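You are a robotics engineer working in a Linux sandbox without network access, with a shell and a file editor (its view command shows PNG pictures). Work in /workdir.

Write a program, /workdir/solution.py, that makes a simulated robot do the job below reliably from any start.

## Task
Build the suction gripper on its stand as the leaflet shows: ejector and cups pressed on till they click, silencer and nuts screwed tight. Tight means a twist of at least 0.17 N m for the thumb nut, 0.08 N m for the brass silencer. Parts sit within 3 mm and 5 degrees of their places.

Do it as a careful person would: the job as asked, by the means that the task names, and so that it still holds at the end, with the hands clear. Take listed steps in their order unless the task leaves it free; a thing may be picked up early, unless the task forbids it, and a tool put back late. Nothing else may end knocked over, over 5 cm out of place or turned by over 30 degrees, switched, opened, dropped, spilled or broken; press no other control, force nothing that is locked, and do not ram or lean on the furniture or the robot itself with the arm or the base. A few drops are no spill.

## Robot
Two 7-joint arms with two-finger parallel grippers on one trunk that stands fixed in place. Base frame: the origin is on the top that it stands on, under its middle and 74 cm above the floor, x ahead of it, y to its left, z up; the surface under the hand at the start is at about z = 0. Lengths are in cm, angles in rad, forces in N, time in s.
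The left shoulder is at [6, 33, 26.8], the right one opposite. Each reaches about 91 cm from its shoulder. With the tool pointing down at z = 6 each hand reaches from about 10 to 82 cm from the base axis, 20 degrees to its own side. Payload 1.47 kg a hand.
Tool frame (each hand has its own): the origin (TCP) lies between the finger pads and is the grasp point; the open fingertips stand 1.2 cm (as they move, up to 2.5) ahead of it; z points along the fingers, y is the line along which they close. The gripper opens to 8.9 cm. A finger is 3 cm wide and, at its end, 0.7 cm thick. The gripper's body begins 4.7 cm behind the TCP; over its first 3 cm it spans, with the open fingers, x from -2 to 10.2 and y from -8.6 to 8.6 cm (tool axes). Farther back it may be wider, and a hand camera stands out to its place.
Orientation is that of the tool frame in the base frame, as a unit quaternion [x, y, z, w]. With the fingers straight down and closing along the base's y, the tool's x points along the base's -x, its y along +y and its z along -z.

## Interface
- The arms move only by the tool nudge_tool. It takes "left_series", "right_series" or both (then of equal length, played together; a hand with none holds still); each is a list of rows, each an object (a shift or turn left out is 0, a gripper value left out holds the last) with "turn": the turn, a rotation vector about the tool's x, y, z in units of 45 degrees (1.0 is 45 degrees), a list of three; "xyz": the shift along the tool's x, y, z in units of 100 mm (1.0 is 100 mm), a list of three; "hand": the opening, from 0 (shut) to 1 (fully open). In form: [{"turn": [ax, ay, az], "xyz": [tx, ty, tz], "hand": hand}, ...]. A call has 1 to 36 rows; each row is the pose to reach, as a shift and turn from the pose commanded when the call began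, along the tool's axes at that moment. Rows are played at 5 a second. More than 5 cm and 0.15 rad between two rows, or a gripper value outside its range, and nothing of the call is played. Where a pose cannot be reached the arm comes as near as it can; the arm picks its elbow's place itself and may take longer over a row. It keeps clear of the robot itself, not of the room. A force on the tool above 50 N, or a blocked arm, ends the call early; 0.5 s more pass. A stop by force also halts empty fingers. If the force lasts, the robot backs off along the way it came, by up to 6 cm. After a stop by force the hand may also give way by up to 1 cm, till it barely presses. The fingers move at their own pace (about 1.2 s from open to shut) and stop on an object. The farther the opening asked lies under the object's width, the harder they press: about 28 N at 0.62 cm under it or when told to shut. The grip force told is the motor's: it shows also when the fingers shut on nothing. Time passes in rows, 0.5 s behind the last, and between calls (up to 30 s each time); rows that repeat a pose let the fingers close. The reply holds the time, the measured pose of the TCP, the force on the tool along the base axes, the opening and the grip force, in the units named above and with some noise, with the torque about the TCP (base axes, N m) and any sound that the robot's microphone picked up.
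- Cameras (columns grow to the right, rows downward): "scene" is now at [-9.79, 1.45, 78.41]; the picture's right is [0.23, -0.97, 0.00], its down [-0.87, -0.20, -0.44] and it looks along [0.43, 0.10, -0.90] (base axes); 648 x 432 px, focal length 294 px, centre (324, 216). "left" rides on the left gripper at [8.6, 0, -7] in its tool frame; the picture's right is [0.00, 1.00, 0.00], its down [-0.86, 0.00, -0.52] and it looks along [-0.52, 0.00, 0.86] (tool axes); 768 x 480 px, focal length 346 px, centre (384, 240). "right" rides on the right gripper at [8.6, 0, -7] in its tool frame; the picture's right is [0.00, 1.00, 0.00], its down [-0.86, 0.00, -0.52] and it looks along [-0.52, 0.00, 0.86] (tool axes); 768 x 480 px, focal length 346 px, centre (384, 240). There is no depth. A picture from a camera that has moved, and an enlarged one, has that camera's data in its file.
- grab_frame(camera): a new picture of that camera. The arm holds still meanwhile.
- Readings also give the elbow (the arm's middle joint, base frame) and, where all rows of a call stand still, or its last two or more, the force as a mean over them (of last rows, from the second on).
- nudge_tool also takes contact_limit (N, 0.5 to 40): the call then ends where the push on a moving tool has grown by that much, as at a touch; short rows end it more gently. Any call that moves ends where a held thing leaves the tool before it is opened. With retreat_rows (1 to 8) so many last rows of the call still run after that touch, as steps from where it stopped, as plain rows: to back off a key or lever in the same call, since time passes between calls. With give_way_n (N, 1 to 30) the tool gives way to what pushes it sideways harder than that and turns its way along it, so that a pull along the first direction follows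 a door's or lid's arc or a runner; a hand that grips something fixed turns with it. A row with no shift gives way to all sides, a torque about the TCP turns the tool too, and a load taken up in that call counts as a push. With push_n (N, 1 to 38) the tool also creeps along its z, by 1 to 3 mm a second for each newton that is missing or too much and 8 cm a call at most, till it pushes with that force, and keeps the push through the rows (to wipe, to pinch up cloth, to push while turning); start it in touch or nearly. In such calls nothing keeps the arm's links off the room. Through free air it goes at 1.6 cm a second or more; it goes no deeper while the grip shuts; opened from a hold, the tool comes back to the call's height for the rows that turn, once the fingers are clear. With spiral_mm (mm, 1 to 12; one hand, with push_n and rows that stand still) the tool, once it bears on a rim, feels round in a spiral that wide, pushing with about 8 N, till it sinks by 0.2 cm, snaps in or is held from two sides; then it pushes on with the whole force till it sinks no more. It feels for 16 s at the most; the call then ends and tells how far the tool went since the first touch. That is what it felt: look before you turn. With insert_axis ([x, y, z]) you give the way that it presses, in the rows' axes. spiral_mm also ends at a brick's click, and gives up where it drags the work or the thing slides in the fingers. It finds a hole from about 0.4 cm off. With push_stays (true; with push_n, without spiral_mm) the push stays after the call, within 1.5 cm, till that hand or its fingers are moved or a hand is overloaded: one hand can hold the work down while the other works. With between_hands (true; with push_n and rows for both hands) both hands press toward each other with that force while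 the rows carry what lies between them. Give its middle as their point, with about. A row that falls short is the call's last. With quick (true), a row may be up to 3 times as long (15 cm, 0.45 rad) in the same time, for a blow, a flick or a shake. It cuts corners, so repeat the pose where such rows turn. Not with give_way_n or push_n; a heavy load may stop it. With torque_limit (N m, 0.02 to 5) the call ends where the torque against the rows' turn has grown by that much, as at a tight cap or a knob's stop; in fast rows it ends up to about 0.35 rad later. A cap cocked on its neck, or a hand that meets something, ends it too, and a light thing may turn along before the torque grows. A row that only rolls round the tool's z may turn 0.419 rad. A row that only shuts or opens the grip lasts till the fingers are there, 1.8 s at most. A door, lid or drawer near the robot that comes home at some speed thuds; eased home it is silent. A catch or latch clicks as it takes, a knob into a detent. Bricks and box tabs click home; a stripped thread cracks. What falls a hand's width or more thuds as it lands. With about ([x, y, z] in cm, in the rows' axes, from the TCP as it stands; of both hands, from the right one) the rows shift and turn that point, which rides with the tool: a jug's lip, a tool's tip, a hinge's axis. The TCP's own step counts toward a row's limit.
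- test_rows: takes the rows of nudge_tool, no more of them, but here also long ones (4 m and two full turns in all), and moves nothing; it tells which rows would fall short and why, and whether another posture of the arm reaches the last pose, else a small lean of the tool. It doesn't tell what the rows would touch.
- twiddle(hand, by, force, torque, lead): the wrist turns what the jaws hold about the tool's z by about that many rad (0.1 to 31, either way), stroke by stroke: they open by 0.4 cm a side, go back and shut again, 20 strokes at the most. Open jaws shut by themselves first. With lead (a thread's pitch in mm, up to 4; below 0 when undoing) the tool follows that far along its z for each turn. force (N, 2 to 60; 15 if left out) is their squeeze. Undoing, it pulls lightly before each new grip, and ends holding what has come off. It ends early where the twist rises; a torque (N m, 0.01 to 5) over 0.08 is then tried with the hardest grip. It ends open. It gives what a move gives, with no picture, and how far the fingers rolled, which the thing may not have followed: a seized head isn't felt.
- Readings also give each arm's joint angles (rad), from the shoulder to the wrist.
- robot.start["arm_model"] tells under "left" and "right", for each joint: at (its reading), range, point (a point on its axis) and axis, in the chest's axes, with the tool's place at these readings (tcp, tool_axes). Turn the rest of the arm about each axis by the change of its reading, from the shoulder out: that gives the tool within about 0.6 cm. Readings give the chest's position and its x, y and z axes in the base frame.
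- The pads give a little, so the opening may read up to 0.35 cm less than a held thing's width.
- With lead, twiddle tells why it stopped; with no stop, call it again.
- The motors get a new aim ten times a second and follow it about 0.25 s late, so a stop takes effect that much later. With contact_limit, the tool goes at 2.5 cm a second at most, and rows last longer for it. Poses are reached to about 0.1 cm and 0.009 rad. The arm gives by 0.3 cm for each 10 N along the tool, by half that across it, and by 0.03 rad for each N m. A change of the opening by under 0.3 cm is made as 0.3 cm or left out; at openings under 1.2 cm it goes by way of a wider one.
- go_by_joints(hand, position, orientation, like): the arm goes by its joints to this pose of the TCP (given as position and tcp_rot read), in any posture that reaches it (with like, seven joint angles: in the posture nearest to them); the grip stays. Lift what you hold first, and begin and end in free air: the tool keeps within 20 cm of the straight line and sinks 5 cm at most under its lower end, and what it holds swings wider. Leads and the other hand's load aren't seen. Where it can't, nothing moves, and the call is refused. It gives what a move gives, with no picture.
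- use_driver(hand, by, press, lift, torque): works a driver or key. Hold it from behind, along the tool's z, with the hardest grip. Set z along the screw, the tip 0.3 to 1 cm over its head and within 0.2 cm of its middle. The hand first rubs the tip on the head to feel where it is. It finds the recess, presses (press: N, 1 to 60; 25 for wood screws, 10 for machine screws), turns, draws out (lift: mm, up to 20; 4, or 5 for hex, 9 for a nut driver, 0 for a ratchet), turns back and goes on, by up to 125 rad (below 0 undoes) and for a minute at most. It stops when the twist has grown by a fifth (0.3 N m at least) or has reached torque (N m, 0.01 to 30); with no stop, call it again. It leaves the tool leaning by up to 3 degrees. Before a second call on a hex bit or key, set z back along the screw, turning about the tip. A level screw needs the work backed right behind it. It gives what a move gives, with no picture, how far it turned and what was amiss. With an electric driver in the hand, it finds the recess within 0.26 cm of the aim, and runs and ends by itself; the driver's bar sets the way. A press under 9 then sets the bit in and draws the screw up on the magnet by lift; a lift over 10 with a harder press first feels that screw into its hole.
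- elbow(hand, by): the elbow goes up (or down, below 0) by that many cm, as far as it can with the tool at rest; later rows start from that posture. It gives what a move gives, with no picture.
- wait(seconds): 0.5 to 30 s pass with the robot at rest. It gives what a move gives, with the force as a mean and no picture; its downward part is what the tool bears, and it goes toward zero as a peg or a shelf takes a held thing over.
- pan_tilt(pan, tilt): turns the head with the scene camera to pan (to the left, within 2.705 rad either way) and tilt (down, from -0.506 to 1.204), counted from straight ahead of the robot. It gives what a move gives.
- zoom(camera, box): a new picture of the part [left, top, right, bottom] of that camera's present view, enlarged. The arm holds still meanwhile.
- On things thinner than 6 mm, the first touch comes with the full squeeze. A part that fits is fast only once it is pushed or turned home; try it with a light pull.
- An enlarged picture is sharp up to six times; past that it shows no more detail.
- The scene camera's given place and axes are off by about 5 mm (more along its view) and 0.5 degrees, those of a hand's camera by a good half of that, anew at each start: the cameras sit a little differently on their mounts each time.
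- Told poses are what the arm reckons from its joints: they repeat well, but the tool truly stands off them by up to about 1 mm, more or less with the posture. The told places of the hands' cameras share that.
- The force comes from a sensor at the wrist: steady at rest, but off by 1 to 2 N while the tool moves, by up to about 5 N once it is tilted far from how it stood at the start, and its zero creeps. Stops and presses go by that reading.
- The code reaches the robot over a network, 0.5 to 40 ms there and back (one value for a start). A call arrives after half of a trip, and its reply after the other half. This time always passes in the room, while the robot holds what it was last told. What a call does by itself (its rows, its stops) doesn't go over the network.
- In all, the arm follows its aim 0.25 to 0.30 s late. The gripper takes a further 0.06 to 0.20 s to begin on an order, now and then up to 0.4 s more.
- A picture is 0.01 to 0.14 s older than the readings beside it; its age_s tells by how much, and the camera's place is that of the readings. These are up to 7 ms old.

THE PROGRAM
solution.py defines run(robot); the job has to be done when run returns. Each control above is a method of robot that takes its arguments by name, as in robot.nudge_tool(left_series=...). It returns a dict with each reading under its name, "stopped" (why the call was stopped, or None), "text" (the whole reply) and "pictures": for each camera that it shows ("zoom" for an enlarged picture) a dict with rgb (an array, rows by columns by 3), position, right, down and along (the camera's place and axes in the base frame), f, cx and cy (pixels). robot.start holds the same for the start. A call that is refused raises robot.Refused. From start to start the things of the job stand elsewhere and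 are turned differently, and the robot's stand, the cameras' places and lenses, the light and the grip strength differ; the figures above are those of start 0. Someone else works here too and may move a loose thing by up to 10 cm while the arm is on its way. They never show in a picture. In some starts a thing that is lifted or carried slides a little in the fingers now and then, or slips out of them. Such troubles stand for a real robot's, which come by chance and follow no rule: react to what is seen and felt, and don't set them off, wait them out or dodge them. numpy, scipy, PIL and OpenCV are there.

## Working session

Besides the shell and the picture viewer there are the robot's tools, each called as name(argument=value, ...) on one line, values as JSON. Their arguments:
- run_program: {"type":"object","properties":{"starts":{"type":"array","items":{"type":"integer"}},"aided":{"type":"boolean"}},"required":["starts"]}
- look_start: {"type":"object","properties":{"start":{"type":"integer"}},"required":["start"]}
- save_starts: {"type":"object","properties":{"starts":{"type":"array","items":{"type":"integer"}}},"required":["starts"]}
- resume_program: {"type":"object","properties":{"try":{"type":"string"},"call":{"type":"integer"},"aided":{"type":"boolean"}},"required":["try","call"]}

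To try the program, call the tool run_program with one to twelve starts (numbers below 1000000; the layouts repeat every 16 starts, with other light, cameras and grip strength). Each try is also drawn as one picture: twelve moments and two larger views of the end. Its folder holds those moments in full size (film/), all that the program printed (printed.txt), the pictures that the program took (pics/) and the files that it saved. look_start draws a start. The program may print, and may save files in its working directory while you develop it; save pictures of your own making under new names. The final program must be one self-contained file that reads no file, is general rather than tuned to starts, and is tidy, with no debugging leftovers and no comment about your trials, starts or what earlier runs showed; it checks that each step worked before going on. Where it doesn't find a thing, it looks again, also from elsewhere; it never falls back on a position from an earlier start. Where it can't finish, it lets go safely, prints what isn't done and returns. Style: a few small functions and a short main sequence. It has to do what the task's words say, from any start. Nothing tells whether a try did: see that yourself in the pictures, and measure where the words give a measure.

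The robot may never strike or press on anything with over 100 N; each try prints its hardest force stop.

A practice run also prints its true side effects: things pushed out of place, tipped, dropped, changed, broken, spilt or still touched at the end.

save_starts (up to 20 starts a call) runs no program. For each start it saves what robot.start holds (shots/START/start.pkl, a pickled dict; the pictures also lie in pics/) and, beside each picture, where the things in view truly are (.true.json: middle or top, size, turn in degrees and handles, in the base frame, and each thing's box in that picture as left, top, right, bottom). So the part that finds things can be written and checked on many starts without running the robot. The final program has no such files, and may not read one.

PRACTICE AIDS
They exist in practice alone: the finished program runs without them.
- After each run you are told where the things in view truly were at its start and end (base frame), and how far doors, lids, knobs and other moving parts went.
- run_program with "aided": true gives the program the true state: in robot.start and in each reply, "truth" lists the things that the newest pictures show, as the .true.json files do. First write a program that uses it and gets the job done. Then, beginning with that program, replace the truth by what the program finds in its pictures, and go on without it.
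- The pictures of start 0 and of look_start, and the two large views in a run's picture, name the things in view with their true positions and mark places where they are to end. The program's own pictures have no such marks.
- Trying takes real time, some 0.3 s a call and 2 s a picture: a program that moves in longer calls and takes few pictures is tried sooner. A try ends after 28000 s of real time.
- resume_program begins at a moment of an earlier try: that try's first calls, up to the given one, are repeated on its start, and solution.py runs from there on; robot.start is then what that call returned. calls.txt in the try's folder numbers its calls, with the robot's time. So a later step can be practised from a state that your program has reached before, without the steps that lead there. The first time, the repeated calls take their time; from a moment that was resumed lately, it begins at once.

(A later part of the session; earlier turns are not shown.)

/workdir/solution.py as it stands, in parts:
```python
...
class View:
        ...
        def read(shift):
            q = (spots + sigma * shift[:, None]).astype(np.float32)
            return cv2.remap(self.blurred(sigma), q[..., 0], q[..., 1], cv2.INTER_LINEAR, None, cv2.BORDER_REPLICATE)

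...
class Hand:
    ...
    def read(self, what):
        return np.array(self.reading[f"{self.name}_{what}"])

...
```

```bash
cd /workdir/dev; cat s9*.py debug.py; cat lg.sh odd.py lib.py
```

```text
# ---------------------------------------------------------------- mounting

TRIES = 8
RAISED = [np.r_[0, 0, z, 0, 0, 0] for z in (0.5, 1)]


def seat_as_seen(bench, seat, view):
    """The seat's pose, from where the picture shows the thing that the part goes on."""
    host, T = (seat.guide.part, seat.guide.T) if seat.guide else (bench.stand, FLAT)
    view = with_screens(view, all_but(bench, host))
    seen, share, _ = refine(host.kind.shape, bench.stand.T @ T, [view], (0.3, 0.3, 0.03, 0.001, 0.001, 0.02), CLOSE, nudges=SIDEWAYS)
    if share < 0.2:
        raise Trouble(f"the {host.kind.name} is not seen in its place")
    return seen @ inv(T) @ seat.T


def is_on(part, goal, above):
    """Whether the part stands straight at the goal or no more than so far above it."""
    off = (part.T - goal)[:3, 3]
    return np.linalg.norm(off[:2]) < 0.3 and -0.3 < off[2] < above and degrees_between(part.T[:3, 2], Z) < 5


def hover(bench, hand, seat):
    """Brings the held part over its seat; gives the pose that the part is to end in."""
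    angle = next(landings(bench, hand, hand.hold, seat, hand.width), None)
    if angle is None:
        raise Trouble(f"the {seat.kind.name} cannot be brought to its seat")
    goal = bench.stand.T @ seat.T @ turn(Z, angle)
    come_to(bench, hand, pose((seat.kind.entry + 1.5) * Z) @ goal @ inv(hand.hold), goal @ inv(hand.hold))
    view = hand.look(np.r_[hand.part.cloud, ball(goal[:3, 3], 3.5)])
    check_hold(hand, view)
    return seat_as_seen(bench, seat, view) @ turn(Z, angle)


def lower(hand, goal):
    """Lowers the held part and, if it catches, feels for the way in; tells whether it has entered."""
    part, tool = hand.part, goal @ inv(hand.hold)
    hand.reach(pose((part.kind.entry + 0.2) * Z) @ tool, pace=0.5)
    hand.move(pose(-0.4 * Z) @ tool, pace=0.12, contact_limit=4)
    if (part.T - goal)[2, 3] > part.kind.proud:
        hand.play(STILL, push_n=8, spiral_mm=4, insert_axis=list(-hand.T[2, :3]))
        check_hold(hand, hand.look(ball(part.middle, part.kind.shape.radius + 1)))
    return is_on(part, goal, part.kind.proud)


def put_on(bench, hand, seat):
    """Sets the held part on its seat; gives the pose that it is to end in."""
    for _ in range(3):
        goal = hover(bench, hand, seat)
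        seat.part = hand.part
        if lower(hand, goal):
            return goal
    raise Trouble(f"the {seat.kind.name} does not go onto its seat")


def press(hand):
    """Pushes the held part home, till it clicks or withstands a light pull."""
    kind = hand.part.kind
    for force in (kind.push, 38):
        hand.play(np.zeros((10, 6)), push_n=force, insert_axis=list(-hand.T[2, :3]))
        if "snap" in hand.heard or "click" in hand.heard:
            return
    hand.move(hand.T)
    if not hand.move(pose(0.8 * Z) @ hand.T, pace=0.04, contact_limit=3):
        raise Trouble(f"the {kind.name} did not click")


def screw(hand):
    """Turns the held part tight, with the hand set on its axis."""
    kind, height = hand.part.kind, next(grips(hand.part.kind.top_grips)).tool[2, 3]
    across = unit(hand.T[:3, 1] * (1, 1, 0))
    centred = pose(hand.part.T[:3, 3] + height * Z, np.c_[np.cross(Z, across), across, -Z])
    if np.linalg.norm(between(hand.T, centred) / (0.2, 0.2, 0.3, 0.04, 0.04, 1)) > 1:
        let_go(hand)
        hand.reach(centred, pace=0.5)
    hand.part = None
    for _ in range(5):
        stopped = hand.call("twiddle", hand=hand.name, by=31, torque=kind.twist, lead=1.0)["stopped"]
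        if stopped or (centred - hand.T)[2, 3] > kind.proud + 0.3:
            break
    if "torque asked for" not in str(stopped):
        raise Trouble(f"the {kind.name} did not get tight")


def look_on_seat(bench, hand, seat, goal):
    """Measures how the part stands on its seat."""
    part = seat.part
    view = with_screens(hand.look(ball(goal[:3, 3], part.kind.shape.radius + 2.5)), all_but(bench, part))
    part.T, _, score = refine(part.kind.shape, goal, [view], (0.15, 0.15, 0.3, 0.03, 0.03, 0.03), CLOSE, nudges=RAISED)
    if score < 1:
        seat.part = None
        raise Lost(f"the {part.kind.name} is not on its seat")


def grip_again(bench, seat):
    """Takes hold of the part that was left on its seat; gives the hand."""
    part = seat.part
    part.T = bench.stand.T @ seat.T
    for hand, grip in workable(bench, part, grips(part.kind.top_grips[:3]), bench.hands):
        come_to(bench, hand, backed(part.T @ grip.tool), part.T @ grip.tool, grip.width + 3)
        look_on_seat(bench, hand, seat, part.T)
        close_on(hand, part, grip)
        hand.lay = FLAT
        return hand
    raise Trouble(f"there is no room to grip the {part.kind.name} on its seat")


def mount(bench, seat):
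    """One step of the leaflet: fetches the part, sets it on, makes it fast and looks at the result."""
    hand = grip_again(bench, seat) if seat.part else fetch(bench, seat)
    part, goal, hand.heard = hand.part, bench.stand.T @ seat.T, ""
    if not is_on(part, goal, part.kind.proud):
        goal = put_on(bench, hand, seat)
    if part.kind.push:
        press(hand)
    if part.kind.twist:
        screw(hand)
    else:
        let_go(hand)
    hand.move(backed(hand.T, 5), pace=1)
    look_on_seat(bench, hand, seat, goal)
    if not is_on(part, goal, 0.3):
        raise Trouble(f"the {part.kind.name} does not sit in its place")
    part.T, part.loose = bench.stand.T @ seat.T, False


# ---------------------------------------------------------------- the job

def free_hands(bench, seats):
    for hand in bench.hands:
        if hand.part:
            for seat in seats:
                seat.part = None if seat.part is hand.part else seat.part
            set_down(bench, hand)
        elif hand.gap < 0.3:
            hand.grip(3)


def keep_trying(bench, seats, task, *arguments):
    """Does the task; after a setback it frees the hands, looks over the bench and starts on it again."""
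    for bench.setbacks in range(TRIES):
        try:
            free_hands(bench, seats)
            if bench.setbacks and task is not get_to_know and not any(seat.part and seat.part.loose for seat in seats):
                survey(bench)
            return task(bench, *arguments)
        except Trouble as trouble:
            print(f"Setback: {trouble}.")
    raise Trouble("too many setbacks")


def withdraw(bench):
    """Lowers whatever is still held till it touches, lets go and takes the hands away."""
    for hand in bench.hands:
        with suppress(Trouble):
            if hand.part:
                hand.move(pose(-hand.part.cloud[:, 2].min() * Z) @ hand.T, pace=1, contact_limit=3)
                let_go(hand)
        with suppress(Trouble):
            if bench.stand:
                park(bench, hand)


def run(robot):
    bench, seats = Bench(robot), leaflet_steps()
    try:
        keep_trying(bench, seats, get_to_know)
        keep_trying(bench, seats, clear_round_stand, seats)
        for seat in seats:
            keep_trying(bench, seats, mount, seat)
    except Trouble as trouble:
        print(f"Stopped: {trouble}.")
        with suppress(Trouble):
            free_hands(bench, seats)
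    withdraw(bench)
    left = [seat.kind.name for seat in seats if not seat.part or seat.part.loose]
    print("Not mounted: " + ", ".join(left) if left else "The suction gripper is built.")


# ---- development only
import pickle, time, functools, builtins
np.set_printoptions(precision=2, suppress=True, linewidth=200)
LOG=[]; NCALL=[0]; _out=[]
def print(*a,**k):
    if not _out: _out.append(open('debug.txt','w'))
    _out[0].write(' '.join(map(str,a))+'\n'); _out[0].flush()
    if str(a[0]).startswith(('Setback','Stopped','Not mounted','The suction')): builtins.print(f'#{NCALL[0]}',*a)
class Spy:
    def __init__(s,r): s.r=r; s.start=r.start; s.Refused=r.Refused
    def __getattr__(s,k):
        def f(**a):
            NCALL[0]+=1
            try: r=getattr(s.r,k)(**a)
            except s.Refused as e:
                NCALL[0]-=1; print('   REFUSED',k,a.get('hand'),np.array(a.get('position',0)),np.array(a.get('like',0)),e); raise
            n=a.get('hand') or ('left' if 'left_series' in a else 'right')
            if k=='zoom': LOG.append(dict(r['pictures']['zoom'],hand=a['camera'],call=NCALL[0]))
            elif k not in('pan_tilt','grab_frame'):
                opt={q:v for q,v in a.items() if q not in('insert_axis','left_series','right_series','position','orientation','like','hand')}
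                extra=[l for l in r['text'].split('\n') if not l.startswith(('left_','right_','time_s','chest','head pan','stopped')) and 'joints allow' not in l and l.strip()]
                print(f"   #{NCALL[0]} {r['time_s']:.0f}s {k[:5]} {n[0]} {opt or ''} p{r[n+'_position']} F{r[n+'_force']} gap {r[n+'_finger_gap']}/{r[n+'_finger_force']}",(r['stopped'] or '').split('; the commanded')[0].replace('the force on the tool changed by as much as was asked','TOUCH'),' | '.join(extra)[:420])
            return r
        return f
def trace(name,fmt):
    g=globals(); f=g[name]
    @functools.wraps(f)
    def w(*a,**k):
        t=time.process_time()
        try: r=f(*a,**k)
        except Trouble as e: print(f'{name} TROUBLE {e}'); raise
        print(f'{name}:',fmt(r,*a,**k),f'({time.process_time()-t:.1f}s)'); return r
    g[name]=w
def ptxt(T): return f"{T[:3,3]} yaw {np.degrees(np.arctan2(T[1,0],T[0,0])):.1f} tilt {degrees_between(T[:3,2],Z):.1f}"
def btxt(A,B): b=between(A,B); return f"{b[:3]} {np.degrees(b[3:]).round(1)}"
_adjust=adjust; LAST=[None]
def adjust(*a):
    LAST[0]=_adjust(*a); return LAST[0]
trace('find',lambda r,kind,*a:f"{kind.name} "+'; '.join(f"{s:.1f} {t.middle.round(1)} t{degrees_between(t.T[:3,2],Z):.0f}" for s,t in r[:kind.count+1]))
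trace('calibrate',lambda r,c,v,st,*a:f"{c.name} n{len(v)} mount {btxt(FLAT,c.mount)} stand {ptxt(st.T)} share {LAST[0][1]:.2f}")
_refine=refine; FIT=[None]
def refine(shape,T,views,spread,reaches,axes=np.eye(3),nudges=()):
    r=_refine(shape,T,views,spread,reaches,axes,nudges)
    if len(nudges) or reaches is CLOSE:
        F=pose(apply(T,shape.middle),axes); FIT[0]=f"{btxt(FLAT,inv(F)@r[0]@inv(T)@F)} share {r[1]:.2f} score {r[2]:.1f} pic {len(LOG)-1}"
        FITS.append(dict(kind=[k.name for k in (*PARTS,STAND) if k.shape is shape][0],T=T,pic=len(LOG)-1,spread=spread,axes=axes,nudges=nudges,res=r,camera=views[0].camera,mount=views[0].mount,tool=getattr(views[0],'tool',None),
            screens=[(([k.name for k in (*PARTS,STAND,HOLDER,LEAFLET,POST) if k.shape is s] or [s.__dict__])[0],W) for s,W in views[0].screens]))
    return r
FITS=[]
trace('check_hold',lambda r,h,v:f"{h.part.kind.name} {FIT[0]}")
trace('seat_as_seen',lambda r,*a:FIT[0])
trace('look_on_seat',lambda r,*a:FIT[0])
trace('lower',lambda r,h,g:f'{r} off {(h.part.T-g)[:3,3]}')
trace('look_at',lambda r,b,h,p:f"{r} {ptxt(p.T)} pic {len(LOG)-1}")

def snapshot(bench,seats):
    th=bench.things
    D=dict(things=[(t.kind.name,t.T,t.loose) for t in th],hands=[dict(h.__dict__,robot=None,reading=None,linkage=h.linkage.__dict__,camera=cam_state(h.camera),part=th.index(h.part) if h.part else None) for h in bench.hands],head=cam_state(bench.head),seats=[th.index(s.part) if s.part else None for s in seats],call=NCALL[0])
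    pickle.dump(D,open(f'state_{NCALL[0]}.pkl','wb'))
def cam_state(c): return dict(c.__dict__,robot=None,first=dict(f=c.first.f,centre=c.first.centre))
def restore(robot,D):
    def obj(cls,d,**k): o=cls.__new__(cls); o.__dict__.update(d); o.__dict__.update(k); return o
    cam=lambda d: obj(Camera,d,robot=robot,first=obj(View,d['first']))
    K={k.name:k for k in (*PARTS,STAND,HOLDER,LEAFLET,POST)}
    th=[Thing(K[n],T,l) for n,T,l in D['things']]
    H=[obj(Hand,d,robot=robot,reading=robot.start,linkage=obj(Linkage,d['linkage']),camera=cam(d['camera']),part=None if d['part'] is None else th[d['part']]) for d in D['hands']]
    for h in H: h.home=pose((36, h.side * 46, 60)) @ turn(Z, -h.side * 90) @ DOWN; h.home_q=h.linkage.turned_out(h.home,h.side); h.keep_out=h.linkage.keep_out(h.home_q); h.heard=''
    b=obj(Bench,dict(hands=H,head=cam(D['head']),things=th,leaflet=th[3],stand=th[4],setbacks=0,doubts=[])); NCALL[0]=D['call']
    seats=leaflet_steps()
    for s,i in zip(seats,D.get('seats',[])): s.part=None if i is None else th[i]
    return b,seats

_keep=keep_trying; BENCH=[None]
def keep_trying(bench,seats,task,*a):
    BENCH[0]=bench; print('=====',task.__name__,getattr(getattr(a and a[0],'kind',None),'name',''),f'cpu {time.process_time():.0f}s'); snapshot(bench,seats); return _keep(bench,seats,task,*a)
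def dump():
    b=BENCH[0]; pickle.dump(LOG,open('log.pkl','wb'))
    pickle.dump(dict(fits=FITS,white=b and {c.name:c.white for c in (b.head,*[h.camera for h in b.hands])}),open('fits.pkl','wb'))
_run=run
def run(robot):
    try: _run(Spy(robot))
    finally: dump()
#!/bin/bash
# lg.sh run from to
awk -v a=$2 -v b=$3 '{ if (match($0,/^ +#[0-9]+/)) {n=substr($1,2)+0}; if (n>=a && n<=b) print }' /workdir/runs/$1/debug.txt | sed 's/ ([0-9.]*s)$//; s/{.contact_limit.: \([0-9]*\)}/cl\1/; s/^   //' | cut -c1-${4:-200}
import sys,re,glob
import numpy as np
num=lambda s:[float(x) for x in re.findall(r'-?\d+\.?\d*',s)]
for f in sorted(glob.glob(f'/workdir/runs/{sys.argv[1]}*/debug.txt')):
    print('==',f.split('/')[-2]); n=0; step=''
    for l in open(f):
        m=re.match(r' +#(\d+)',l)
        if m: n=int(m[1])
        if l.startswith('====='): step=l[6:].split(' cpu')[0]
        show=False
        if l.startswith(('check_hold:','seat_as_seen:','look_on_seat:')):
            v=num(l[l.index('['):]); sh,sc=v[6],v[7]
            show=max(map(abs,v[:3]))>float(sys.argv[2]) or max(map(abs,v[3:6]))>4 or sh<0.3 or (sc<1.0 and not l.startswith('seat')) or (l.startswith('look_on') and sc<2)
        if l.startswith('lower:'): v=num(l); show='False' in l or np.hypot(v[0],v[1])>0.2
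        if 'spiral' in l and 'nut' not in step: show=True; l=l[l.index('stopped'):] if 'stopped' in l else l
        if 'push_n' in l and 'spiral' not in l and 'snap' not in l: show=True
        if 'REFUSED' in l or 'crack' in l: show=True
        if show: print(f'  #{n} {step[-9:]}:',re.sub(r' \([\d.]+s\)$','',l.strip())[:170].replace('stopped in row 3 ',''))
import glob,json,pickle,time,sys,os
for _f in sorted(glob.glob('/workdir/dev/s[0-9]_*.py')): exec(compile(open(_f).read(),_f,'exec'))
from mont import mont
np.set_printoptions(precision=2,suppress=True,linewidth=170)
NAMES={'cup arm':ARM,'thumb nut':NUT,'suction cup':CUP,'vacuum ejector':EJECTOR,'brass silencer':SILENCER,'cup holder':HOLDER,'leaflet':LEAFLET}
def truth(s):
    out={}
    for f in glob.glob(f'/workdir/shots/{s%16}/pics/000_*.true.json'):
        for t in json.load(open(f))['things']:
            out[(t['name'],round(t['centre'][0]),round(t['centre'][1]))]=t
    return list(out.values())
def draw(view,things,im=None,col=(255,255,0)):
    if im is None: im=np.ascontiguousarray(np.clip(view.rgb*160,0,255).astype(np.uint8))
    for t in things:
        for u,v in view.edges(t.kind.shape,inv(view.camera)@t.T)[1]: im[int(round(v)),int(round(u))]=col
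    return im
def survey(s):
    D=pickle.load(open(f'/workdir/runs/009_start{s}/log.pkl','rb'))
    V=[View(p,D['white'][p['hand']]) for p in D['log']]
    for v,p in zip(V,D['log']):
        if p['hand']!='scene':
            lens=pose((8.6,0,-7),np.c_[Y,np.cross(LENS_AXIS,Y),LENS_AXIS]); v.expect(finger_shape(OPEN,.3),v.told@inv(lens))
    return V,D
STARTS=[1,2,3,5,6,7,8,9,10,11,13,14]
class Fake:
    class Refused(Exception): pass
    def __init__(s): s.start={}
def offline(path):
    g={}; src=open('/workdir/dev/debug.py').read(); a=src.index('def restore'); b=src.index('return b,seats')+15
    NCALL=[0]; g=dict(globals(),NCALL=NCALL); exec(src[a:b],g)
    r=Fake(); b,seats=g['restore'](r,pickle.load(open(path,'rb')))
    for h in b.hands:
        q=h.home_q
        r.start.update({h.name+'_position':h.home[:3,3],h.name+'_tcp_rot':Rotation.from_matrix(h.home[:3,:3]).as_quat(),h.name+'_joint angles':q,h.name+'_finger_gap':8.88})
    return b,seats
```

```bash
cd /workdir/dev; cat s[0-9]_*.py debug.py > ../solution.py; python3 -c "import ast;ast.parse(open('/workdir/solution.py').read())"; cp -r /workdir/dev /workdir/dev_bak2; df -h /workdir | tail -1; du -sh /workdir/runs
```

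```text
/dev/vda        252G  3.6G   78G   5% /
2.1G	/workdir/runs
```

run_program(starts=[51,52,53,54,57,60,62,63])

```text
start 51: the program ran to its end; ended at 1133 s after 285 calls; force stops 0; side effects: none; picture: runs/022_start51/film.png
truly, at the start (base frame, cm): cup arm middle [14.1, 22.1, 2.6], turned 122.0 degrees; cup arm middle [25.1, 33.8, 2.6], turned 36.0 degrees; thumb nut middle [49.1, 13.3, 0.8], turned -166.0 degrees; suction cup middle [36.4, -22.6, 1.1], turned -118.0 degrees; suction cup middle [42.0, -15.4, 1.9], turned 78.0 degrees; thumb nut middle [49.0, 23.8, 0.8], turned -83.0 degrees; suction cup middle [12.6, -8.3, 1.1], turned -11.0 degrees; suction cup middle [20.1, 6.2, 1.1], turned -87.0 degrees; vacuum ejector middle [35.3, 0.1, 1.9], turned 69.0 degrees; brass silencer middle [42.2, 4.1, 0.8], turned -12.0 degrees; cup holder middle [37.0, -7.5, 0.7], turned -90.0 degrees; leaflet middle [66.9, 22.9, 13.3], turned -98.0 degrees
truly, at the end (base frame, cm): cup arm middle [35.0, 21.4, 8.8], turned 90.0 degrees; cup arm middle [35.0, 8.6, 8.7], turned 90.0 degrees; thumb nut middle [35.0, 21.4, 8.3], turned -157.0 degrees; suction cup middle [30.0, 8.6, 11.7], turned -72.0 degrees; suction cup middle [30.0, 21.4, 11.7], turned 77.0 degrees; thumb nut middle [35.0, 8.6, 8.3], turned -113.0 degrees; suction cup middle [40.0, 8.6, 11.7], turned -71.0 degrees; suction cup middle [40.0, 21.4, 11.7], turned -26.0 degrees; vacuum ejector middle [35.0, 15.0, 7.6], turned -90.0 degrees; brass silencer middle [36.3, 15.0, 9.7], turned 77.0 degrees
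#285 The suction gripper is built.

start 52: the program ran to its end; ended at 1035 s after 262 calls; force stops 0; side effects: none; picture: runs/022_start52/film.png
truly, at the start (base frame, cm): cup arm middle [47.5, 13.7, 2.6], turned -111.0 degrees; cup arm middle [37.1, 43.1, 2.6], turned 87.0 degrees; thumb nut middle [51.3, 25.2, 0.8], turned 67.0 degrees; suction cup middle [51.1, 5.1, 1.1], turned -162.0 degrees; suction cup middle [44.3, 3.6, 1.1], turned 7.0 degrees; thumb nut middle [34.5, 26.4, 0.8], turned 20.0 degrees; suction cup middle [20.8, 16.1, 1.1], turned -21.0 degrees; suction cup middle [20.1, 4.0, 1.1], turned -34.0 degrees; vacuum ejector middle [29.1, -19.3, 1.6], turned -166.0 degrees; brass silencer middle [41.1, -2.8, 1.6], turned 113.0 degrees; cup holder middle [36.9, -10.1, 0.7], turned -76.0 degrees; leaflet middle [66.0, 6.5, 13.3], turned -93.0 degrees
truly, at the end (base frame, cm): cup arm middle [35.0, 21.4, 8.7], turned 90.0 degrees; cup arm middle [35.0, 8.6, 8.7], turned 90.0 degrees; thumb nut middle [35.0, 8.6, 8.3], turned 45.0 degrees; suction cup middle [30.0, 8.6, 11.7], turned -178.0 degrees; suction cup middle [30.0, 21.4, 11.7], turned -20.0 degrees; thumb nut middle [35.0, 21.4, 8.3], turned 66.0 degrees; suction cup middle [40.0, 21.4, 11.7], turned -34.0 degrees; suction cup middle [40.0, 8.6, 11.7], turned 25.0 degrees; vacuum ejector middle [35.0, 15.0, 7.6], turned -90.0 degrees; brass silencer middle [36.3, 15.0, 9.7], turned 79.0 degrees
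#44 Setback: the fingers missed the ejector.
#262 The suction gripper is built.

start 53: the program ran to its end; ended at 1105 s after 298 calls; force stops 0; side effects: none; picture: runs/022_start53/film.png
truly, at the start (base frame, cm): cup arm middle [46.5, 4.1, 2.6], turned 119.0 degrees; cup arm middle [24.0, 18.2, 2.6], turned 84.0 degrees; thumb nut middle [27.6, 34.4, 0.8], turned -175.0 degrees; suction cup middle [20.9, -20.7, 1.1], turned -158.0 degrees; suction cup middle [21.8, -11.3, 1.1], turned 82.0 degrees; thumb nut middle [45.3, 13.5, 0.8], turned 129.0 degrees; suction cup middle [29.7, -4.9, 1.1], turned 91.0 degrees; suction cup middle [38.8, -5.2, 1.1], turned 112.0 degrees; vacuum ejector middle [49.3, -23.7, 1.1], turned 104.0 degrees; brass silencer middle [23.0, 7.4, 0.8], turned 37.0 degrees; cup holder middle [37.0, -17.5, 0.7], turned -90.0 degrees; leaflet middle [65.5, 14.9, 13.3], turned -96.0 degrees
truly, at the end (base frame, cm): cup arm middle [35.0, 11.4, 8.7], turned 90.0 degrees; cup arm middle [35.1, -1.4, 8.7], turned 90.0 degrees; thumb nut middle [35.0, -1.4, 8.3], turned -173.0 degrees; suction cup middle [30.1, -1.4, 11.7], turned -176.0 degrees; suction cup middle [40.1, -1.5, 11.7], turned 95.0 degrees; thumb nut middle [35.0, 11.4, 8.3], turned 15.0 degrees; suction cup middle [30.0, 11.4, 11.7], turned 130.0 degrees; suction cup middle [40.0, 11.4, 11.7], turned -36.0 degrees; vacuum ejector middle [35.0, 5.0, 7.6], turned -90.0 degrees; brass silencer middle [36.3, 5.0, 9.7], turned 32.0 degrees
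#222 Setback: the suction cup is not on its seat.
#298 The suction gripper is built.

start 54: the program ran to its end; ended at 985 s after 262 calls; force stops 0; side effects: none; picture: runs/022_start54/film.png
truly, at the start (base frame, cm): cup arm middle [21.0, 4.9, 2.6], turned 180.0 degrees; cup arm middle [37.0, 29.0, 2.6], turned -48.0 degrees; thumb nut middle [45.1, 10.5, 0.8], turned -126.0 degrees; suction cup middle [26.1, 17.2, 1.1], turned -129.0 degrees; suction cup middle [44.8, -2.9, 1.1], turned 104.0 degrees; thumb nut middle [40.2, 17.9, 0.8], turned -97.0 degrees; suction cup middle [46.5, 3.2, 1.1], turned 120.0 degrees; suction cup middle [51.5, -12.4, 1.1], turned 54.0 degrees; vacuum ejector middle [51.3, -7.3, 1.1], turned 133.0 degrees; brass silencer middle [39.4, -29.9, 0.8], turned -136.0 degrees; cup holder middle [37.0, -17.5, 0.7], turned -90.0 degrees; leaflet middle [66.3, -2.4, 13.3], turned -91.0 degrees
truly, at the end (base frame, cm): cup arm middle [35.0, 11.4, 8.7], turned -91.0 degrees; cup arm middle [35.1, -1.4, 8.7], turned -90.0 degrees; thumb nut middle [35.0, 11.4, 8.3], turned -136.0 degrees; suction cup middle [40.1, -1.5, 11.8], turned -90.0 degrees; suction cup middle [30.0, 11.4, 11.7], turned 32.0 degrees; thumb nut middle [35.0, -1.4, 8.3], turned -87.0 degrees; suction cup middle [40.0, 11.3, 11.7], turned 146.0 degrees; suction cup middle [30.1, -1.4, 11.7], turned 85.0 degrees; vacuum ejector middle [35.0, 5.0, 7.6], turned -90.0 degrees; brass silencer middle [36.3, 5.0, 9.7], turned -35.0 degrees
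#262 The suction gripper is built.

start 57: the program ran to its end; ended at 903 s after 245 calls; force stops 0; side effects: none; picture: runs/022_start57/film.png
truly, at the start (base frame, cm): cup arm middle [44.5, 12.8, 2.6], turned 148.0 degrees; cup arm middle [31.2, 34.8, 2.6], turned 35.0 degrees; thumb nut middle [51.9, 14.5, 0.8], turned -69.0 degrees; suction cup middle [29.4, -18.1, 1.9], turned 27.0 degrees; suction cup middle [27.4, 22.4, 1.1], turned 86.0 degrees; thumb nut middle [52.5, 30.1, 0.8], turned 43.0 degrees; suction cup middle [24.3, 2.9, 1.1], turned 68.0 degrees; suction cup middle [31.3, -10.1, 1.9], turned -147.0 degrees; vacuum ejector middle [21.8, -24.8, 1.1], turned 146.0 degrees; brass silencer middle [45.0, 0.8, 0.8], turned -65.0 degrees; cup holder middle [37.0, -12.5, 0.7], turned -90.0 degrees; leaflet middle [65.6, 6.6, 13.3], turned -90.0 degrees
truly, at the end (base frame, cm): cup arm middle [35.0, 16.4, 8.7], turned 90.0 degrees; cup arm middle [35.0, 3.6, 8.8], turned -90.0 degrees; thumb nut middle [35.0, 16.4, 8.3], turned -102.0 degrees; suction cup middle [30.0, 3.6, 11.7], turned 58.0 degrees; suction cup middle [30.0, 16.4, 11.7], turned 35.0 degrees; thumb nut middle [35.0, 3.6, 8.3], turned -51.0 degrees; suction cup middle [40.0, 16.4, 11.7], turned 85.0 degrees; suction cup middle [40.0, 3.6, 11.7], turned -147.0 degrees; vacuum ejector middle [35.0, 10.0, 7.6], turned -90.0 degrees; brass silencer middle [36.3, 10.0, 9.7], turned -37.0 degrees
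#245 The suction gripper is built.

start 60: the program ran to its end; ended at 1025 s after 268 calls; force stops 0; side effects: none; picture: runs/022_start60/film.png
truly, at the start (base frame, cm): cup arm middle [20.9, 8.8, 2.6], turned -11.0 degrees; cup arm middle [49.9, 33.6, 2.6], turned 75.0 degrees; thumb nut middle [40.3, 30.2, 0.8], turned -157.0 degrees; suction cup middle [29.8, -5.8, 1.1], turned -120.0 degrees; suction cup middle [33.0, 16.7, 1.1], turned -9.0 degrees; thumb nut middle [34.3, 29.1, 0.8], turned -60.0 degrees; suction cup middle [26.4, -26.7, 1.1], turned -84.0 degrees; suction cup middle [50.3, -26.2, 1.1], turned -26.0 degrees; vacuum ejector middle [20.8, -15.4, 1.1], turned 124.0 degrees; brass silencer middle [47.5, 0.4, 0.8], turned -149.0 degrees; leaflet middle [65.8, 5.0, 13.3], turned -86.0 degrees; cup holder middle [37.0, -17.5, 0.7], turned -90.0 degrees
truly, at the end (base frame, cm): cup arm middle [35.0, 11.4, 8.7], turned 90.0 degrees; cup arm middle [35.0, -1.4, 8.7], turned 90.0 degrees; thumb nut middle [35.0, -1.4, 8.3], turned 135.0 degrees; suction cup middle [30.0, 11.4, 11.7], turned 45.0 degrees; suction cup middle [40.0, 11.4, 11.7], turned 22.0 degrees; thumb nut middle [35.0, 11.4, 8.3], turned -80.0 degrees; suction cup middle [40.0, -1.4, 11.7], turned -52.0 degrees; suction cup middle [30.0, -1.4, 11.7], turned -26.0 degrees; vacuum ejector middle [35.0, 5.0, 7.6], turned -90.0 degrees; brass silencer middle [36.3, 5.0, 9.7], turned 39.0 degrees
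#79 Setback: the fingers missed the silencer.
#267 The suction gripper is built.

start 62: the program ran to its end; ended at 1315 s after 381 calls; force stops 0; side effects: none; picture: runs/022_start62/film.png
truly, at the start (base frame, cm): cup arm middle [33.9, 23.5, 2.6], turned -87.0 degrees; cup arm middle [38.8, 18.4, 2.6], turned 97.0 degrees; thumb nut middle [22.6, -2.6, 0.8], turned 150.0 degrees; suction cup middle [23.6, -7.6, 1.1], turned 174.0 degrees; suction cup middle [27.7, 6.9, 1.1], turned -131.0 degrees; thumb nut middle [50.5, 4.3, 0.8], turned 59.0 degrees; suction cup middle [41.1, -22.8, 1.9], turned -58.0 degrees; suction cup middle [49.2, -22.5, 1.1], turned -140.0 degrees; vacuum ejector middle [14.3, -10.6, 1.1], turned 168.0 degrees; brass silencer middle [34.5, 7.6, 0.8], turned -41.0 degrees; cup holder middle [36.7, -26.9, 0.7], turned -89.0 degrees; leaflet middle [67.2, -1.2, 13.3], turned -82.0 degrees
truly, at the end (base frame, cm): cup arm middle [35.1, 1.4, 8.7], turned -90.0 degrees; cup arm middle [35.0, -11.4, 8.7], turned -90.0 degrees; thumb nut middle [35.0, 1.4, 8.3], turned 68.0 degrees; suction cup middle [40.1, 1.4, 11.7], turned -155.0 degrees; suction cup middle [30.1, 1.4, 11.7], turned -176.0 degrees; thumb nut middle [35.0, -11.4, 8.3], turned 105.0 degrees; suction cup middle [40.0, -11.4, 11.7], turned -44.0 degrees; suction cup middle [30.0, -11.4, 11.7], turned -95.0 degrees; vacuum ejector middle [35.0, -5.0, 7.6], turned -90.0 degrees; brass silencer middle [36.3, -5.0, 9.7], turned 158.0 degrees
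#75 Setback: the fingers missed the silencer.
#90 Setback: the silencer slipped out of the fingers.
#147 Setback: the cup arm slipped out of the fingers.
#188 Setback: the cup arm slipped out of the fingers.
#268 Setback: the thumb nut slipped out of the fingers.
#381 The suction gripper is built.

start 63: the program ran to its end; ended at 1004 s after 268 calls; force stops 0; side effects: none; picture: runs/022_start63/film.png
truly, at the start (base frame, cm): cup arm middle [39.3, 13.6, 2.6], turned -82.0 degrees; cup arm middle [49.6, 27.9, 2.6], turned -179.0 degrees; thumb nut middle [26.7, 11.3, 0.8], turned 14.0 degrees; suction cup middle [50.3, -9.5, 1.1], turned 25.0 degrees; suction cup middle [49.6, -1.2, 1.1], turned -81.0 degrees; thumb nut middle [44.5, 27.1, 0.8], turned 135.0 degrees; suction cup middle [24.5, -8.9, 1.1], turned 155.0 degrees; suction cup middle [43.1, -6.5, 1.1], turned 128.0 degrees; vacuum ejector middle [46.8, -31.6, 1.5], turned -1.0 degrees; brass silencer middle [34.9, -42.3, 0.8], turned -56.0 degrees; cup holder middle [36.1, -25.1, 0.7], turned -91.0 degrees; leaflet middle [66.3, -2.3, 13.3], turned -93.0 degrees
truly, at the end (base frame, cm): cup arm middle [35.1, 6.4, 8.7], turned -90.0 degrees; cup arm middle [34.9, -6.4, 8.7], turned -90.0 degrees; thumb nut middle [35.0, 6.4, 8.3], turned -9.0 degrees; suction cup middle [29.9, -6.4, 11.7], turned 40.0 degrees; suction cup middle [39.9, -6.4, 11.7], turned -83.0 degrees; thumb nut middle [35.0, -6.4, 8.3], turned 17.0 degrees; suction cup middle [30.1, 6.4, 11.7], turned -160.0 degrees; suction cup middle [40.1, 6.4, 11.7], turned 144.0 degrees; vacuum ejector middle [35.0, 0.0, 7.6], turned -90.0 degrees; brass silencer middle [36.3, 0.0, 9.7], turned -24.0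 degrees
#76 Setback: the fingers missed the silencer.
#268 The suction gripper is built.
```

```bash
cd /workdir/dev; ./lg.sh 022_start52 34 62 220; echo ------; ./lg.sh 022_start60 66 92 220
```

```text
#34 59s nudge r cl8 p[30.97, 15.02, 31.05] F[0.2, 0.3, -0.1] gap 8.88/0.1  
calibrate: right n4 mount [ 0.13 -0.11 -0.06] [-0.3 -0.1 -0.4] stand [34.95 15.04  0.  ] yaw -179.9 tilt 0.0 share 0.55
calibrate: scene n3 mount [ 0.    0.01 -0.16] [-0.2  0.2  0.2] stand [34.94 15.03  0.  ] yaw 0.0 tilt 0.0 share 0.03
find: holder 8.8 [ 36.8 -10.    0.7] t0; 0.1 [65.2 22.1  0.7] t0
find: cup arm 5.2 [37.1 43.1  2.6] t1; 4.2 [47.1 13.6  2.6] t1
find: suction cup 6.5 [20.7 16.2  1.1] t0; 6.0 [51.   5.2  1.1] t0; 5.9 [20.1  4.1  1.1] t0; 5.7 [44.2  3.6  1.1] t0
find: silencer 3.5 [41.1 -2.8  1.6] t90
find: thumb nut 9.4 [34.3 26.4  0.7] t0; 9.3 [51.1 25.2  0.7] t1; 3.2 [33.9 22.3  1.2] t90
find: ejector 6.1 [ 29.1 -19.5   1.9] t87; 1.8 [34.8 21.2  2.1] t91
===== clear_round_stand  cpu 55s
===== mount ejector cpu 60s
#37 103s go_by r  p[28.97, -19.87, 16.85] F[0.5, 0.2, 0.2] gap 8.88/0.1  
#38 107s nudge r cl8 p[28.88, -19.9, 10.65] F[0.6, 0.6, 0.3] gap 8.19/0.0  
find: ejector 5.1 [ 29.  -19.4   1.9] t87
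look_at: True [ 28.89 -20.71   1.72] yaw -7.2 tilt 85.7 pic 15
#40 110s nudge r  p[28.8, -19.87, 8.69] F[0.5, 0.1, 0.1] gap 6.8/0.1  
#41 113s nudge r cl5 p[29.0, -19.48, 3.61] F[0.5, 0.2, 0.5] gap 6.8/0.0  
#42 116s nudge r  p[28.98, -19.49, 3.6] F[0.6, 0.2, 0.4] gap 0.0/21.4  
#43 118s nudge r  p[28.98, -19.48, 3.59] F[0.5, 0.3, 0.4] gap 6.85/0.0  
#44 119s nudge r  p[28.7, -20.05, 10.68] F[0.7, 0.3, 0.3] gap 6.85/0.0  
Setback: the fingers missed the ejector.
#45 121s nudge r  p[28.7, -19.96, 17.59] F[0.6, 0.5, 0.1] gap 6.85/0.1  
#46 124s go_by r  p[35.97, -46.05, 59.98] F[0.4, 0.0, 0.1] gap 6.85/0.0  
find: holder 9.1 [ 36.8 -10.    0.7] t0
find: cup arm 5.2 [37.1 43.1  2.6] t1; 4.0 [47.1 13.6  2.6] t1
find: suction cup 6.3 [20.7 16.2  1.1] t0; 6.0 [20.1  4.1  1.1] t0; 5.9 [44.3  3.7  1.1] t0; 5.8 [51.   5.2  1.1] t0
find: silencer 3.7 [41.1 -2.8  1.6] t90
find: thumb nut 9.3 [34.4 26.4  0.7] t0; 9.1 [51.2 25.2  0.7] t0; 3.8 [36.6 22.4  1.2] t90
find: ejector 6.8 [ 23.6 -14.9   1.1] t89; 2.0 [34.7 21.2  2.1] t91
#53 158s go_by r  p[24.44, -14.04, 17.4] F[0.0, 0.4, 0.1] gap 6.85/0.1  
#54 162s nudge r cl8 p[24.43, -14.17, 10.02] F[0.1, 0.2, 0.0] gap 8.23/0.1  
find: ejector 12.3 [ 23.7 -14.8   1.1] t90
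look_at: True [ 22.75 -15.81   1.1 ] yaw -44.0 tilt 90.1 pic 22
#56 166s nudge r  p[24.54, -13.93, 7.89] F[0.1, 0.2, 0.2] gap 6.85/0.1  
#57 169s nudge r cl5 p[24.53, -13.9, 2.93] F[0.1, 0.3, 0.3] gap 6.85/0.1  
#58 171s nudge r  p[24.54, -13.9, 2.95] F[0.3, 0.2, 0.5] gap 5.21/27.3  
#59 174s nudge r  p[24.55, -13.95, 18.46] F[0.5, 0.4, -0.6] gap 5.21/27.2  
#60 176s go_by r  p[34.09, 0.53, 33.17] F[1.4, 1.4, 1.0] gap 5.21/27.7  
check_hold: ejector [-0.03 -0.   -0.02] [ 0.  -0.1  0. ] share 0.67 score 9.3 pic 23
#62 178s nudge r  p[33.91, 0.58, 33.12] F[1.5, 1.3, 1.0] gap 5.21/27.7  
------
#67 166s nudge l {'push_n': 32} p[34.95, 4.99, 9.97] F[-10.7, 11.6, 31.8] gap 2.2/27.7  heard: snap
#68 168s nudge l  p[34.95, 5.0, 9.97] F[0.3, 0.1, -0.1] gap 3.38/0.1  
#69 170s nudge l  p[34.8, 5.05, 13.57] F[0.0, -0.1, -0.2] gap 3.38/0.1  
look_on_seat: [-0.03  0.01  0.07] [-0.2  0.4 -0. ] share 0.56 score 6.2 pic 20
===== mount silencer cpu 60s
#71 174s nudge l  p[34.79, 5.01, 17.98] F[-0.1, -0.2, -0.3] gap 3.38/0.1  
#72 181s go_by l  p[48.41, -1.15, 17.98] F[0.2, -0.3, -0.2] gap 3.38/0.0  
#73 185s nudge l cl8 p[48.44, -1.16, 9.73] F[0.0, 0.0, 0.2] gap 4.79/0.0  
find: silencer 7.4 [47.6  0.4  0.8] t90
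look_at: True [48.31 -0.85  0.8 ] yaw -149.8 tilt 90.0 pic 21
#75 187s nudge l  p[48.46, -1.11, 7.72] F[0.1, 0.0, -0.3] gap 3.38/0.1  
#76 190s nudge l cl5 p[48.47, -1.09, 2.76] F[0.0, -0.1, 0.1] gap 3.38/0.0  
#77 192s nudge l  p[48.47, -1.09, 2.76] F[-0.1, -0.3, 0.0] gap 0.0/22.1  
#78 193s nudge l  p[48.47, -1.09, 2.76] F[0.1, -0.2, 0.2] gap 3.49/0.1  
#79 195s nudge l  p[48.48, -1.12, 9.79] F[0.3, -0.1, -0.2] gap 3.49/0.1  
Setback: the fingers missed the silencer.
#80 197s nudge l  p[48.48, -1.09, 17.89] F[0.1, -0.3, -0.3] gap 3.49/0.0  
REFUSED go_by_joints left [36. 46. 60.] [-1.77 -0.08  1.22  0.87  0.1   2.3   1.08] it found no way there; nothing moved
#81 198s go_by l  p[48.44, -1.06, 27.96] F[0.3, -0.4, 0.0] gap 3.49/0.0  
#82 202s go_by l  p[36.02, 45.95, 60.05] F[0.4, -0.6, 0.1] gap 3.49/0.0  
find: holder 8.8 [ 37.  -17.5   0.7] t0
find: cup arm 5.6 [20.9  8.8  2.6] t0; 4.7 [50.  33.6  2.6] t0; -0.2 [19.2 14.5  0.7] t92
find: suction cup 7.0 [ 50.4 -26.3   1.1] t0; 6.9 [ 26.5 -26.8   1.1] t0; 6.9 [33.  16.7  1.1] t0; 6.4 [29.8 -5.8  1.1] t0
find: silencer 3.9 [48.5  8.2  0.8] t90
find: thumb nut 10.2 [40.3 30.2  0.7] t0; 10.2 [34.3 29.1  0.7] t0; 2.5 [57.8 24.8  1.2] t90
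#89 225s go_by l  p[49.27, 6.61, 17.93] F[-0.1, 0.1, -0.1] gap 3.49/0.0  
#90 230s nudge l cl8 p[49.25, 6.54, 9.75] F[0.1, 0.0, 0.1] gap 4.9/0.0  
find: silencer 7.8 [48.6  8.2  0.8] t90
look_at: True [49.19  6.93  0.8 ] yaw -155.2 tilt 89.9 pic 28
#92 232s nudge l  p[49.3, 6.68, 7.74] F[0.3, -0.2, -0.1] gap 3.49/0.1  
```

```bash
cd /workdir/dev; ./lg.sh 022_start63 64 90 220; echo -----;  ./lg.sh 022_start53 205 250 220
```

```text
#64 152s nudge l  p[34.83, -0.05, 10.12] F[-0.1, 0.1, 0.2] gap 3.39/0.1  
#65 154s nudge l  p[34.56, -0.08, 13.63] F[-0.2, -0.1, 0.2] gap 3.39/0.1  
look_on_seat: [-0.05  0.    0.06] [-0.1  0.2  0.1] share 0.55 score 5.8 pic 19
===== mount silencer cpu 57s
#67 159s nudge l  p[34.52, -0.05, 17.99] F[0.1, 0.2, 0.2] gap 3.39/0.2  
#68 164s go_by l  p[36.0, 46.06, 60.01] F[-0.2, 0.0, 0.1] gap 3.39/0.0  
#69 166s go_by r  p[36.36, -41.38, 17.45] F[-0.1, -0.3, 0.2] gap 6.37/0.2  
#70 171s nudge r cl8 p[36.28, -41.29, 9.85] F[0.0, 0.0, 0.1] gap 4.87/0.1  
find: silencer 8.1 [ 35.  -42.3   0.8] t90
look_at: True [ 36.17 -41.54   0.8 ] yaw -55.5 tilt 90.0 pic 20
#72 173s nudge r  p[36.5, -41.39, 7.73] F[0.0, 0.0, 0.4] gap 3.46/0.1  
#73 176s nudge r cl5 p[36.36, -41.37, 2.72] F[0.0, -0.2, 0.3] gap 3.46/0.1  
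#74 177s nudge r  p[36.36, -41.37, 2.71] F[-0.2, -0.2, 0.5] gap 0.0/22.5  
#75 179s nudge r  p[36.36, -41.37, 2.71] F[-0.2, -0.2, 0.3] gap 3.46/0.1  
#76 181s nudge r  p[36.37, -41.33, 9.77] F[-0.1, -0.2, -0.2] gap 3.46/0.0  
Setback: the fingers missed the silencer.
#77 183s nudge r  p[36.46, -41.32, 17.95] F[0.0, -0.3, -0.3] gap 3.46/0.1  
#78 186s go_by r  p[36.05, -45.93, 60.02] F[0.4, 0.1, -0.3] gap 3.46/0.0  
find: holder 8.7 [ 35.9 -24.9   0.7] t0
find: cup arm 5.1 [49.5 28.   2.6] t1; 3.9 [39.2 13.6  2.6] t1
find: suction cup 6.5 [50.2 -9.4  1.1] t0; 6.4 [24.5 -8.9  1.1] t0; 6.4 [49.5 -1.1  1.1] t0; 6.1 [43.  -6.5  1.1] t0
find: silencer 5.1 [ 42.1 -41.    0.8] t90
find: thumb nut 10.3 [44.4 27.3  0.7] t0; 8.7 [26.7 11.4  0.7] t0; 1.6 [33.7  6.9  1.7] t90
#85 211s go_by r  p[43.31, -39.87, 17.93] F[0.2, -0.1, 0.1] gap 3.46/0.1  
#86 215s nudge r cl8 p[43.43, -39.91, 9.8] F[0.0, -0.1, 0.3] gap 4.79/0.1  
find: silencer 8.3 [ 42.2 -41.1   0.8] t90
look_at: True [ 43.24 -40.13   0.8 ] yaw -48.6 tilt 90.1 pic 27
#88 217s nudge r  p[43.44, -40.02, 7.69] F[0.2, -0.1, 0.1] gap 3.46/0.1  
#89 220s nudge r cl5 p[43.42, -39.86, 2.77] F[0.1, -0.3, 0.0] gap 3.46/0.0  
#90 222s nudge r  p[43.41, -39.84, 2.77] F[0.3, -0.3, 0.1] gap 1.85/27.6  
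-----
#205 888s nudge r cl5 p[29.68, -4.89, 3.84] F[0.2, 0.3, -0.1] gap 3.24/0.2  
#206 890s nudge r  p[29.7, -4.88, 3.87] F[0.7, 0.6, 0.6] gap 1.48/27.6  
#207 893s nudge r  p[29.65, -4.81, 19.33] F[0.0, 0.4, -0.2] gap 1.48/27.8  
#208 900s go_by r  p[30.03, 11.39, 19.38] F[0.2, 0.3, -0.1] gap 1.48/27.9  
#209 902s nudge r cl8 p[30.04, 11.38, 16.66] F[0.0, 0.3, -0.3] gap 1.48/28.0  
check_hold: suction cup [-0.56 -0.09  0.59] [-0.2  1.6 -0.1] share 0.46 score 1.9 pic 45
seat_as_seen: [0.   0.01 0.  ] [-0.   0.  -0.1] share 0.43 score 2.1 pic 45
#211 904s nudge r  p[29.43, 10.98, 15.97] F[0.2, 0.4, -0.4] gap 1.48/28.2  
#212 906s nudge r  p[29.51, 11.08, 15.96] F[0.2, 0.4, -0.1] gap 1.48/27.9  
#213 907s nudge r  p[29.49, 10.96, 15.96] F[0.2, 0.4, -0.3] gap 1.48/27.6  
#214 908s nudge r  p[29.49, 10.96, 15.96] F[0.1, 0.4, -0.3] gap 1.48/27.4  
#215 911s nudge r cl4 p[29.47, 11.11, 14.97] F[0.1, 0.3, 0.4] gap 1.48/27.9 stopped in row 11 (right hand): TOUCH 
lower: True off [-0.03  0.08 -0.08]
#216 913s nudge r {'push_n': 25} p[29.62, 11.33, 14.88] F[-2.6, -5.3, 23.1] gap 1.48/28.3  
#217 916s nudge r {'push_n': 38} p[30.03, 11.94, 13.47] F[1.8, 1.2, 33.0] gap 1.44/27.2  
#218 917s nudge r  p[29.97, 11.96, 13.29] F[1.9, 3.9, 31.4] gap 1.44/27.9  
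#219 917s nudge r cl3 p[29.94, 11.92, 13.27] F[0.1, 0.5, 0.0] gap 1.48/27.9 stopped in row 1 (right hand): TOUCH 
#220 919s nudge r  p[29.95, 11.93, 13.27] F[0.1, 0.4, 0.0] gap 3.46/0.1  
#221 921s nudge r  p[29.78, 11.73, 18.29] F[0.3, 0.4, -0.1] gap 3.46/0.1  
look_on_seat TROUBLE the suction cup is not on its seat
Setback: the suction cup is not on its seat.
#223 926s go_by r  p[36.01, -45.94, 60.0] F[0.3, 0.5, 0.0] gap 3.38/0.0  
find: holder 8.1 [ 36.9 -17.5   0.7] t0
find: suction cup 7.6 [16.9 14.7  1.1] t180; 6.8 [ 21.7 -11.3   1.1] t0; 6.7 [ 20.9 -20.7   1.1] t0; 0.0 [40.7  3.8  2.1] t0
#230 947s go_by r  p[16.95, 14.6, 17.91] F[0.1, 0.4, -0.2] gap 3.38/0.1  
#231 950s nudge r cl8 p[16.85, 14.63, 10.78] F[0.1, 0.4, -0.2] gap 4.39/0.1  
find: suction cup 8.9 [16.9 14.6  1.1] t179
look_at: True [16.9  14.61  2.2 ] yaw -0.5 tilt 179.4 pic 53
#233 954s nudge r  p[16.9, 14.62, 8.76] F[-0.1, 0.4, -0.1] gap 2.99/0.1  
#234 956s nudge r cl5 p[16.95, 14.56, 3.77] F[0.2, 0.4, -0.1] gap 2.99/0.0  
#235 958s nudge r  p[16.95, 14.56, 3.78] F[0.3, 0.3, 0.0] gap 1.01/28.3  
#236 961s nudge r  p[16.87, 14.65, 19.25] F[0.0, 0.3, -0.3] gap 1.01/27.4  
#237 967s go_by r  p[34.03, -1.58, 29.96] F[0.1, 0.1, -0.3] gap 1.01/27.3  
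check_hold: suction cup [ 0.03 -0.    0.05] [-0.   0.5 -0.1] share 0.48 score 2.0 pic 54
#239 969s nudge r  p[34.06, -1.64, 30.12] F[0.2, 0.3, -0.3] gap 1.01/28.0  
#240 972s go_by l  p[34.0, 13.78, 30.0] F[0.0, 0.0, -0.6] gap 3.46/0.0  
#241 973s nudge l  p[33.94, 10.77, 30.13] F[-0.1, 0.0, -0.5] gap 3.85/0.0  
#243 974s nudge l  p[34.08, 8.81, 30.05] F[-0.1, -0.2, -0.6] gap 3.85/0.1  
#244 977s nudge l cl5 p[34.0, 3.76, 30.0] F[-0.2, -0.1, -0.5] gap 3.85/0.2  
#245 979s nudge l  p[34.02, 3.76, 29.98] F[1.2, 0.1, -0.5] gap 1.48/27.5  
#246 981s nudge r  p[34.03, -1.63, 30.13] F[0.3, 0.2, -0.3] gap 2.56/0.1  
#247 983s nudge r  p[34.05, -11.62, 29.93] F[0.1, 0.4, -0.3] gap 2.56/0.0  
#248 986s go_by r  p[36.02, -45.98, 60.08] F[0.0, 0.7, 0.0] gap 2.56/0.0  
#249 989s go_by l  p[29.94, 11.52, 19.35] F[0.4, -0.4, -0.4] gap 1.48/28.2  
#250 991s nudge l cl8 p[29.93, 11.53, 16.58] F[0.4, -0.3, -0.2] gap 1.48/28.3  
check_hold: suction cup [-0.02 -0.02  0.01] [-0.  -0.2 -0.2] share 0.61 score 2.4 pic 56
seat_as_seen: [ 0.01 -0.15  0.01] [-0.   0.  -0.3] share 0.42 score 1.9 pic 56
```

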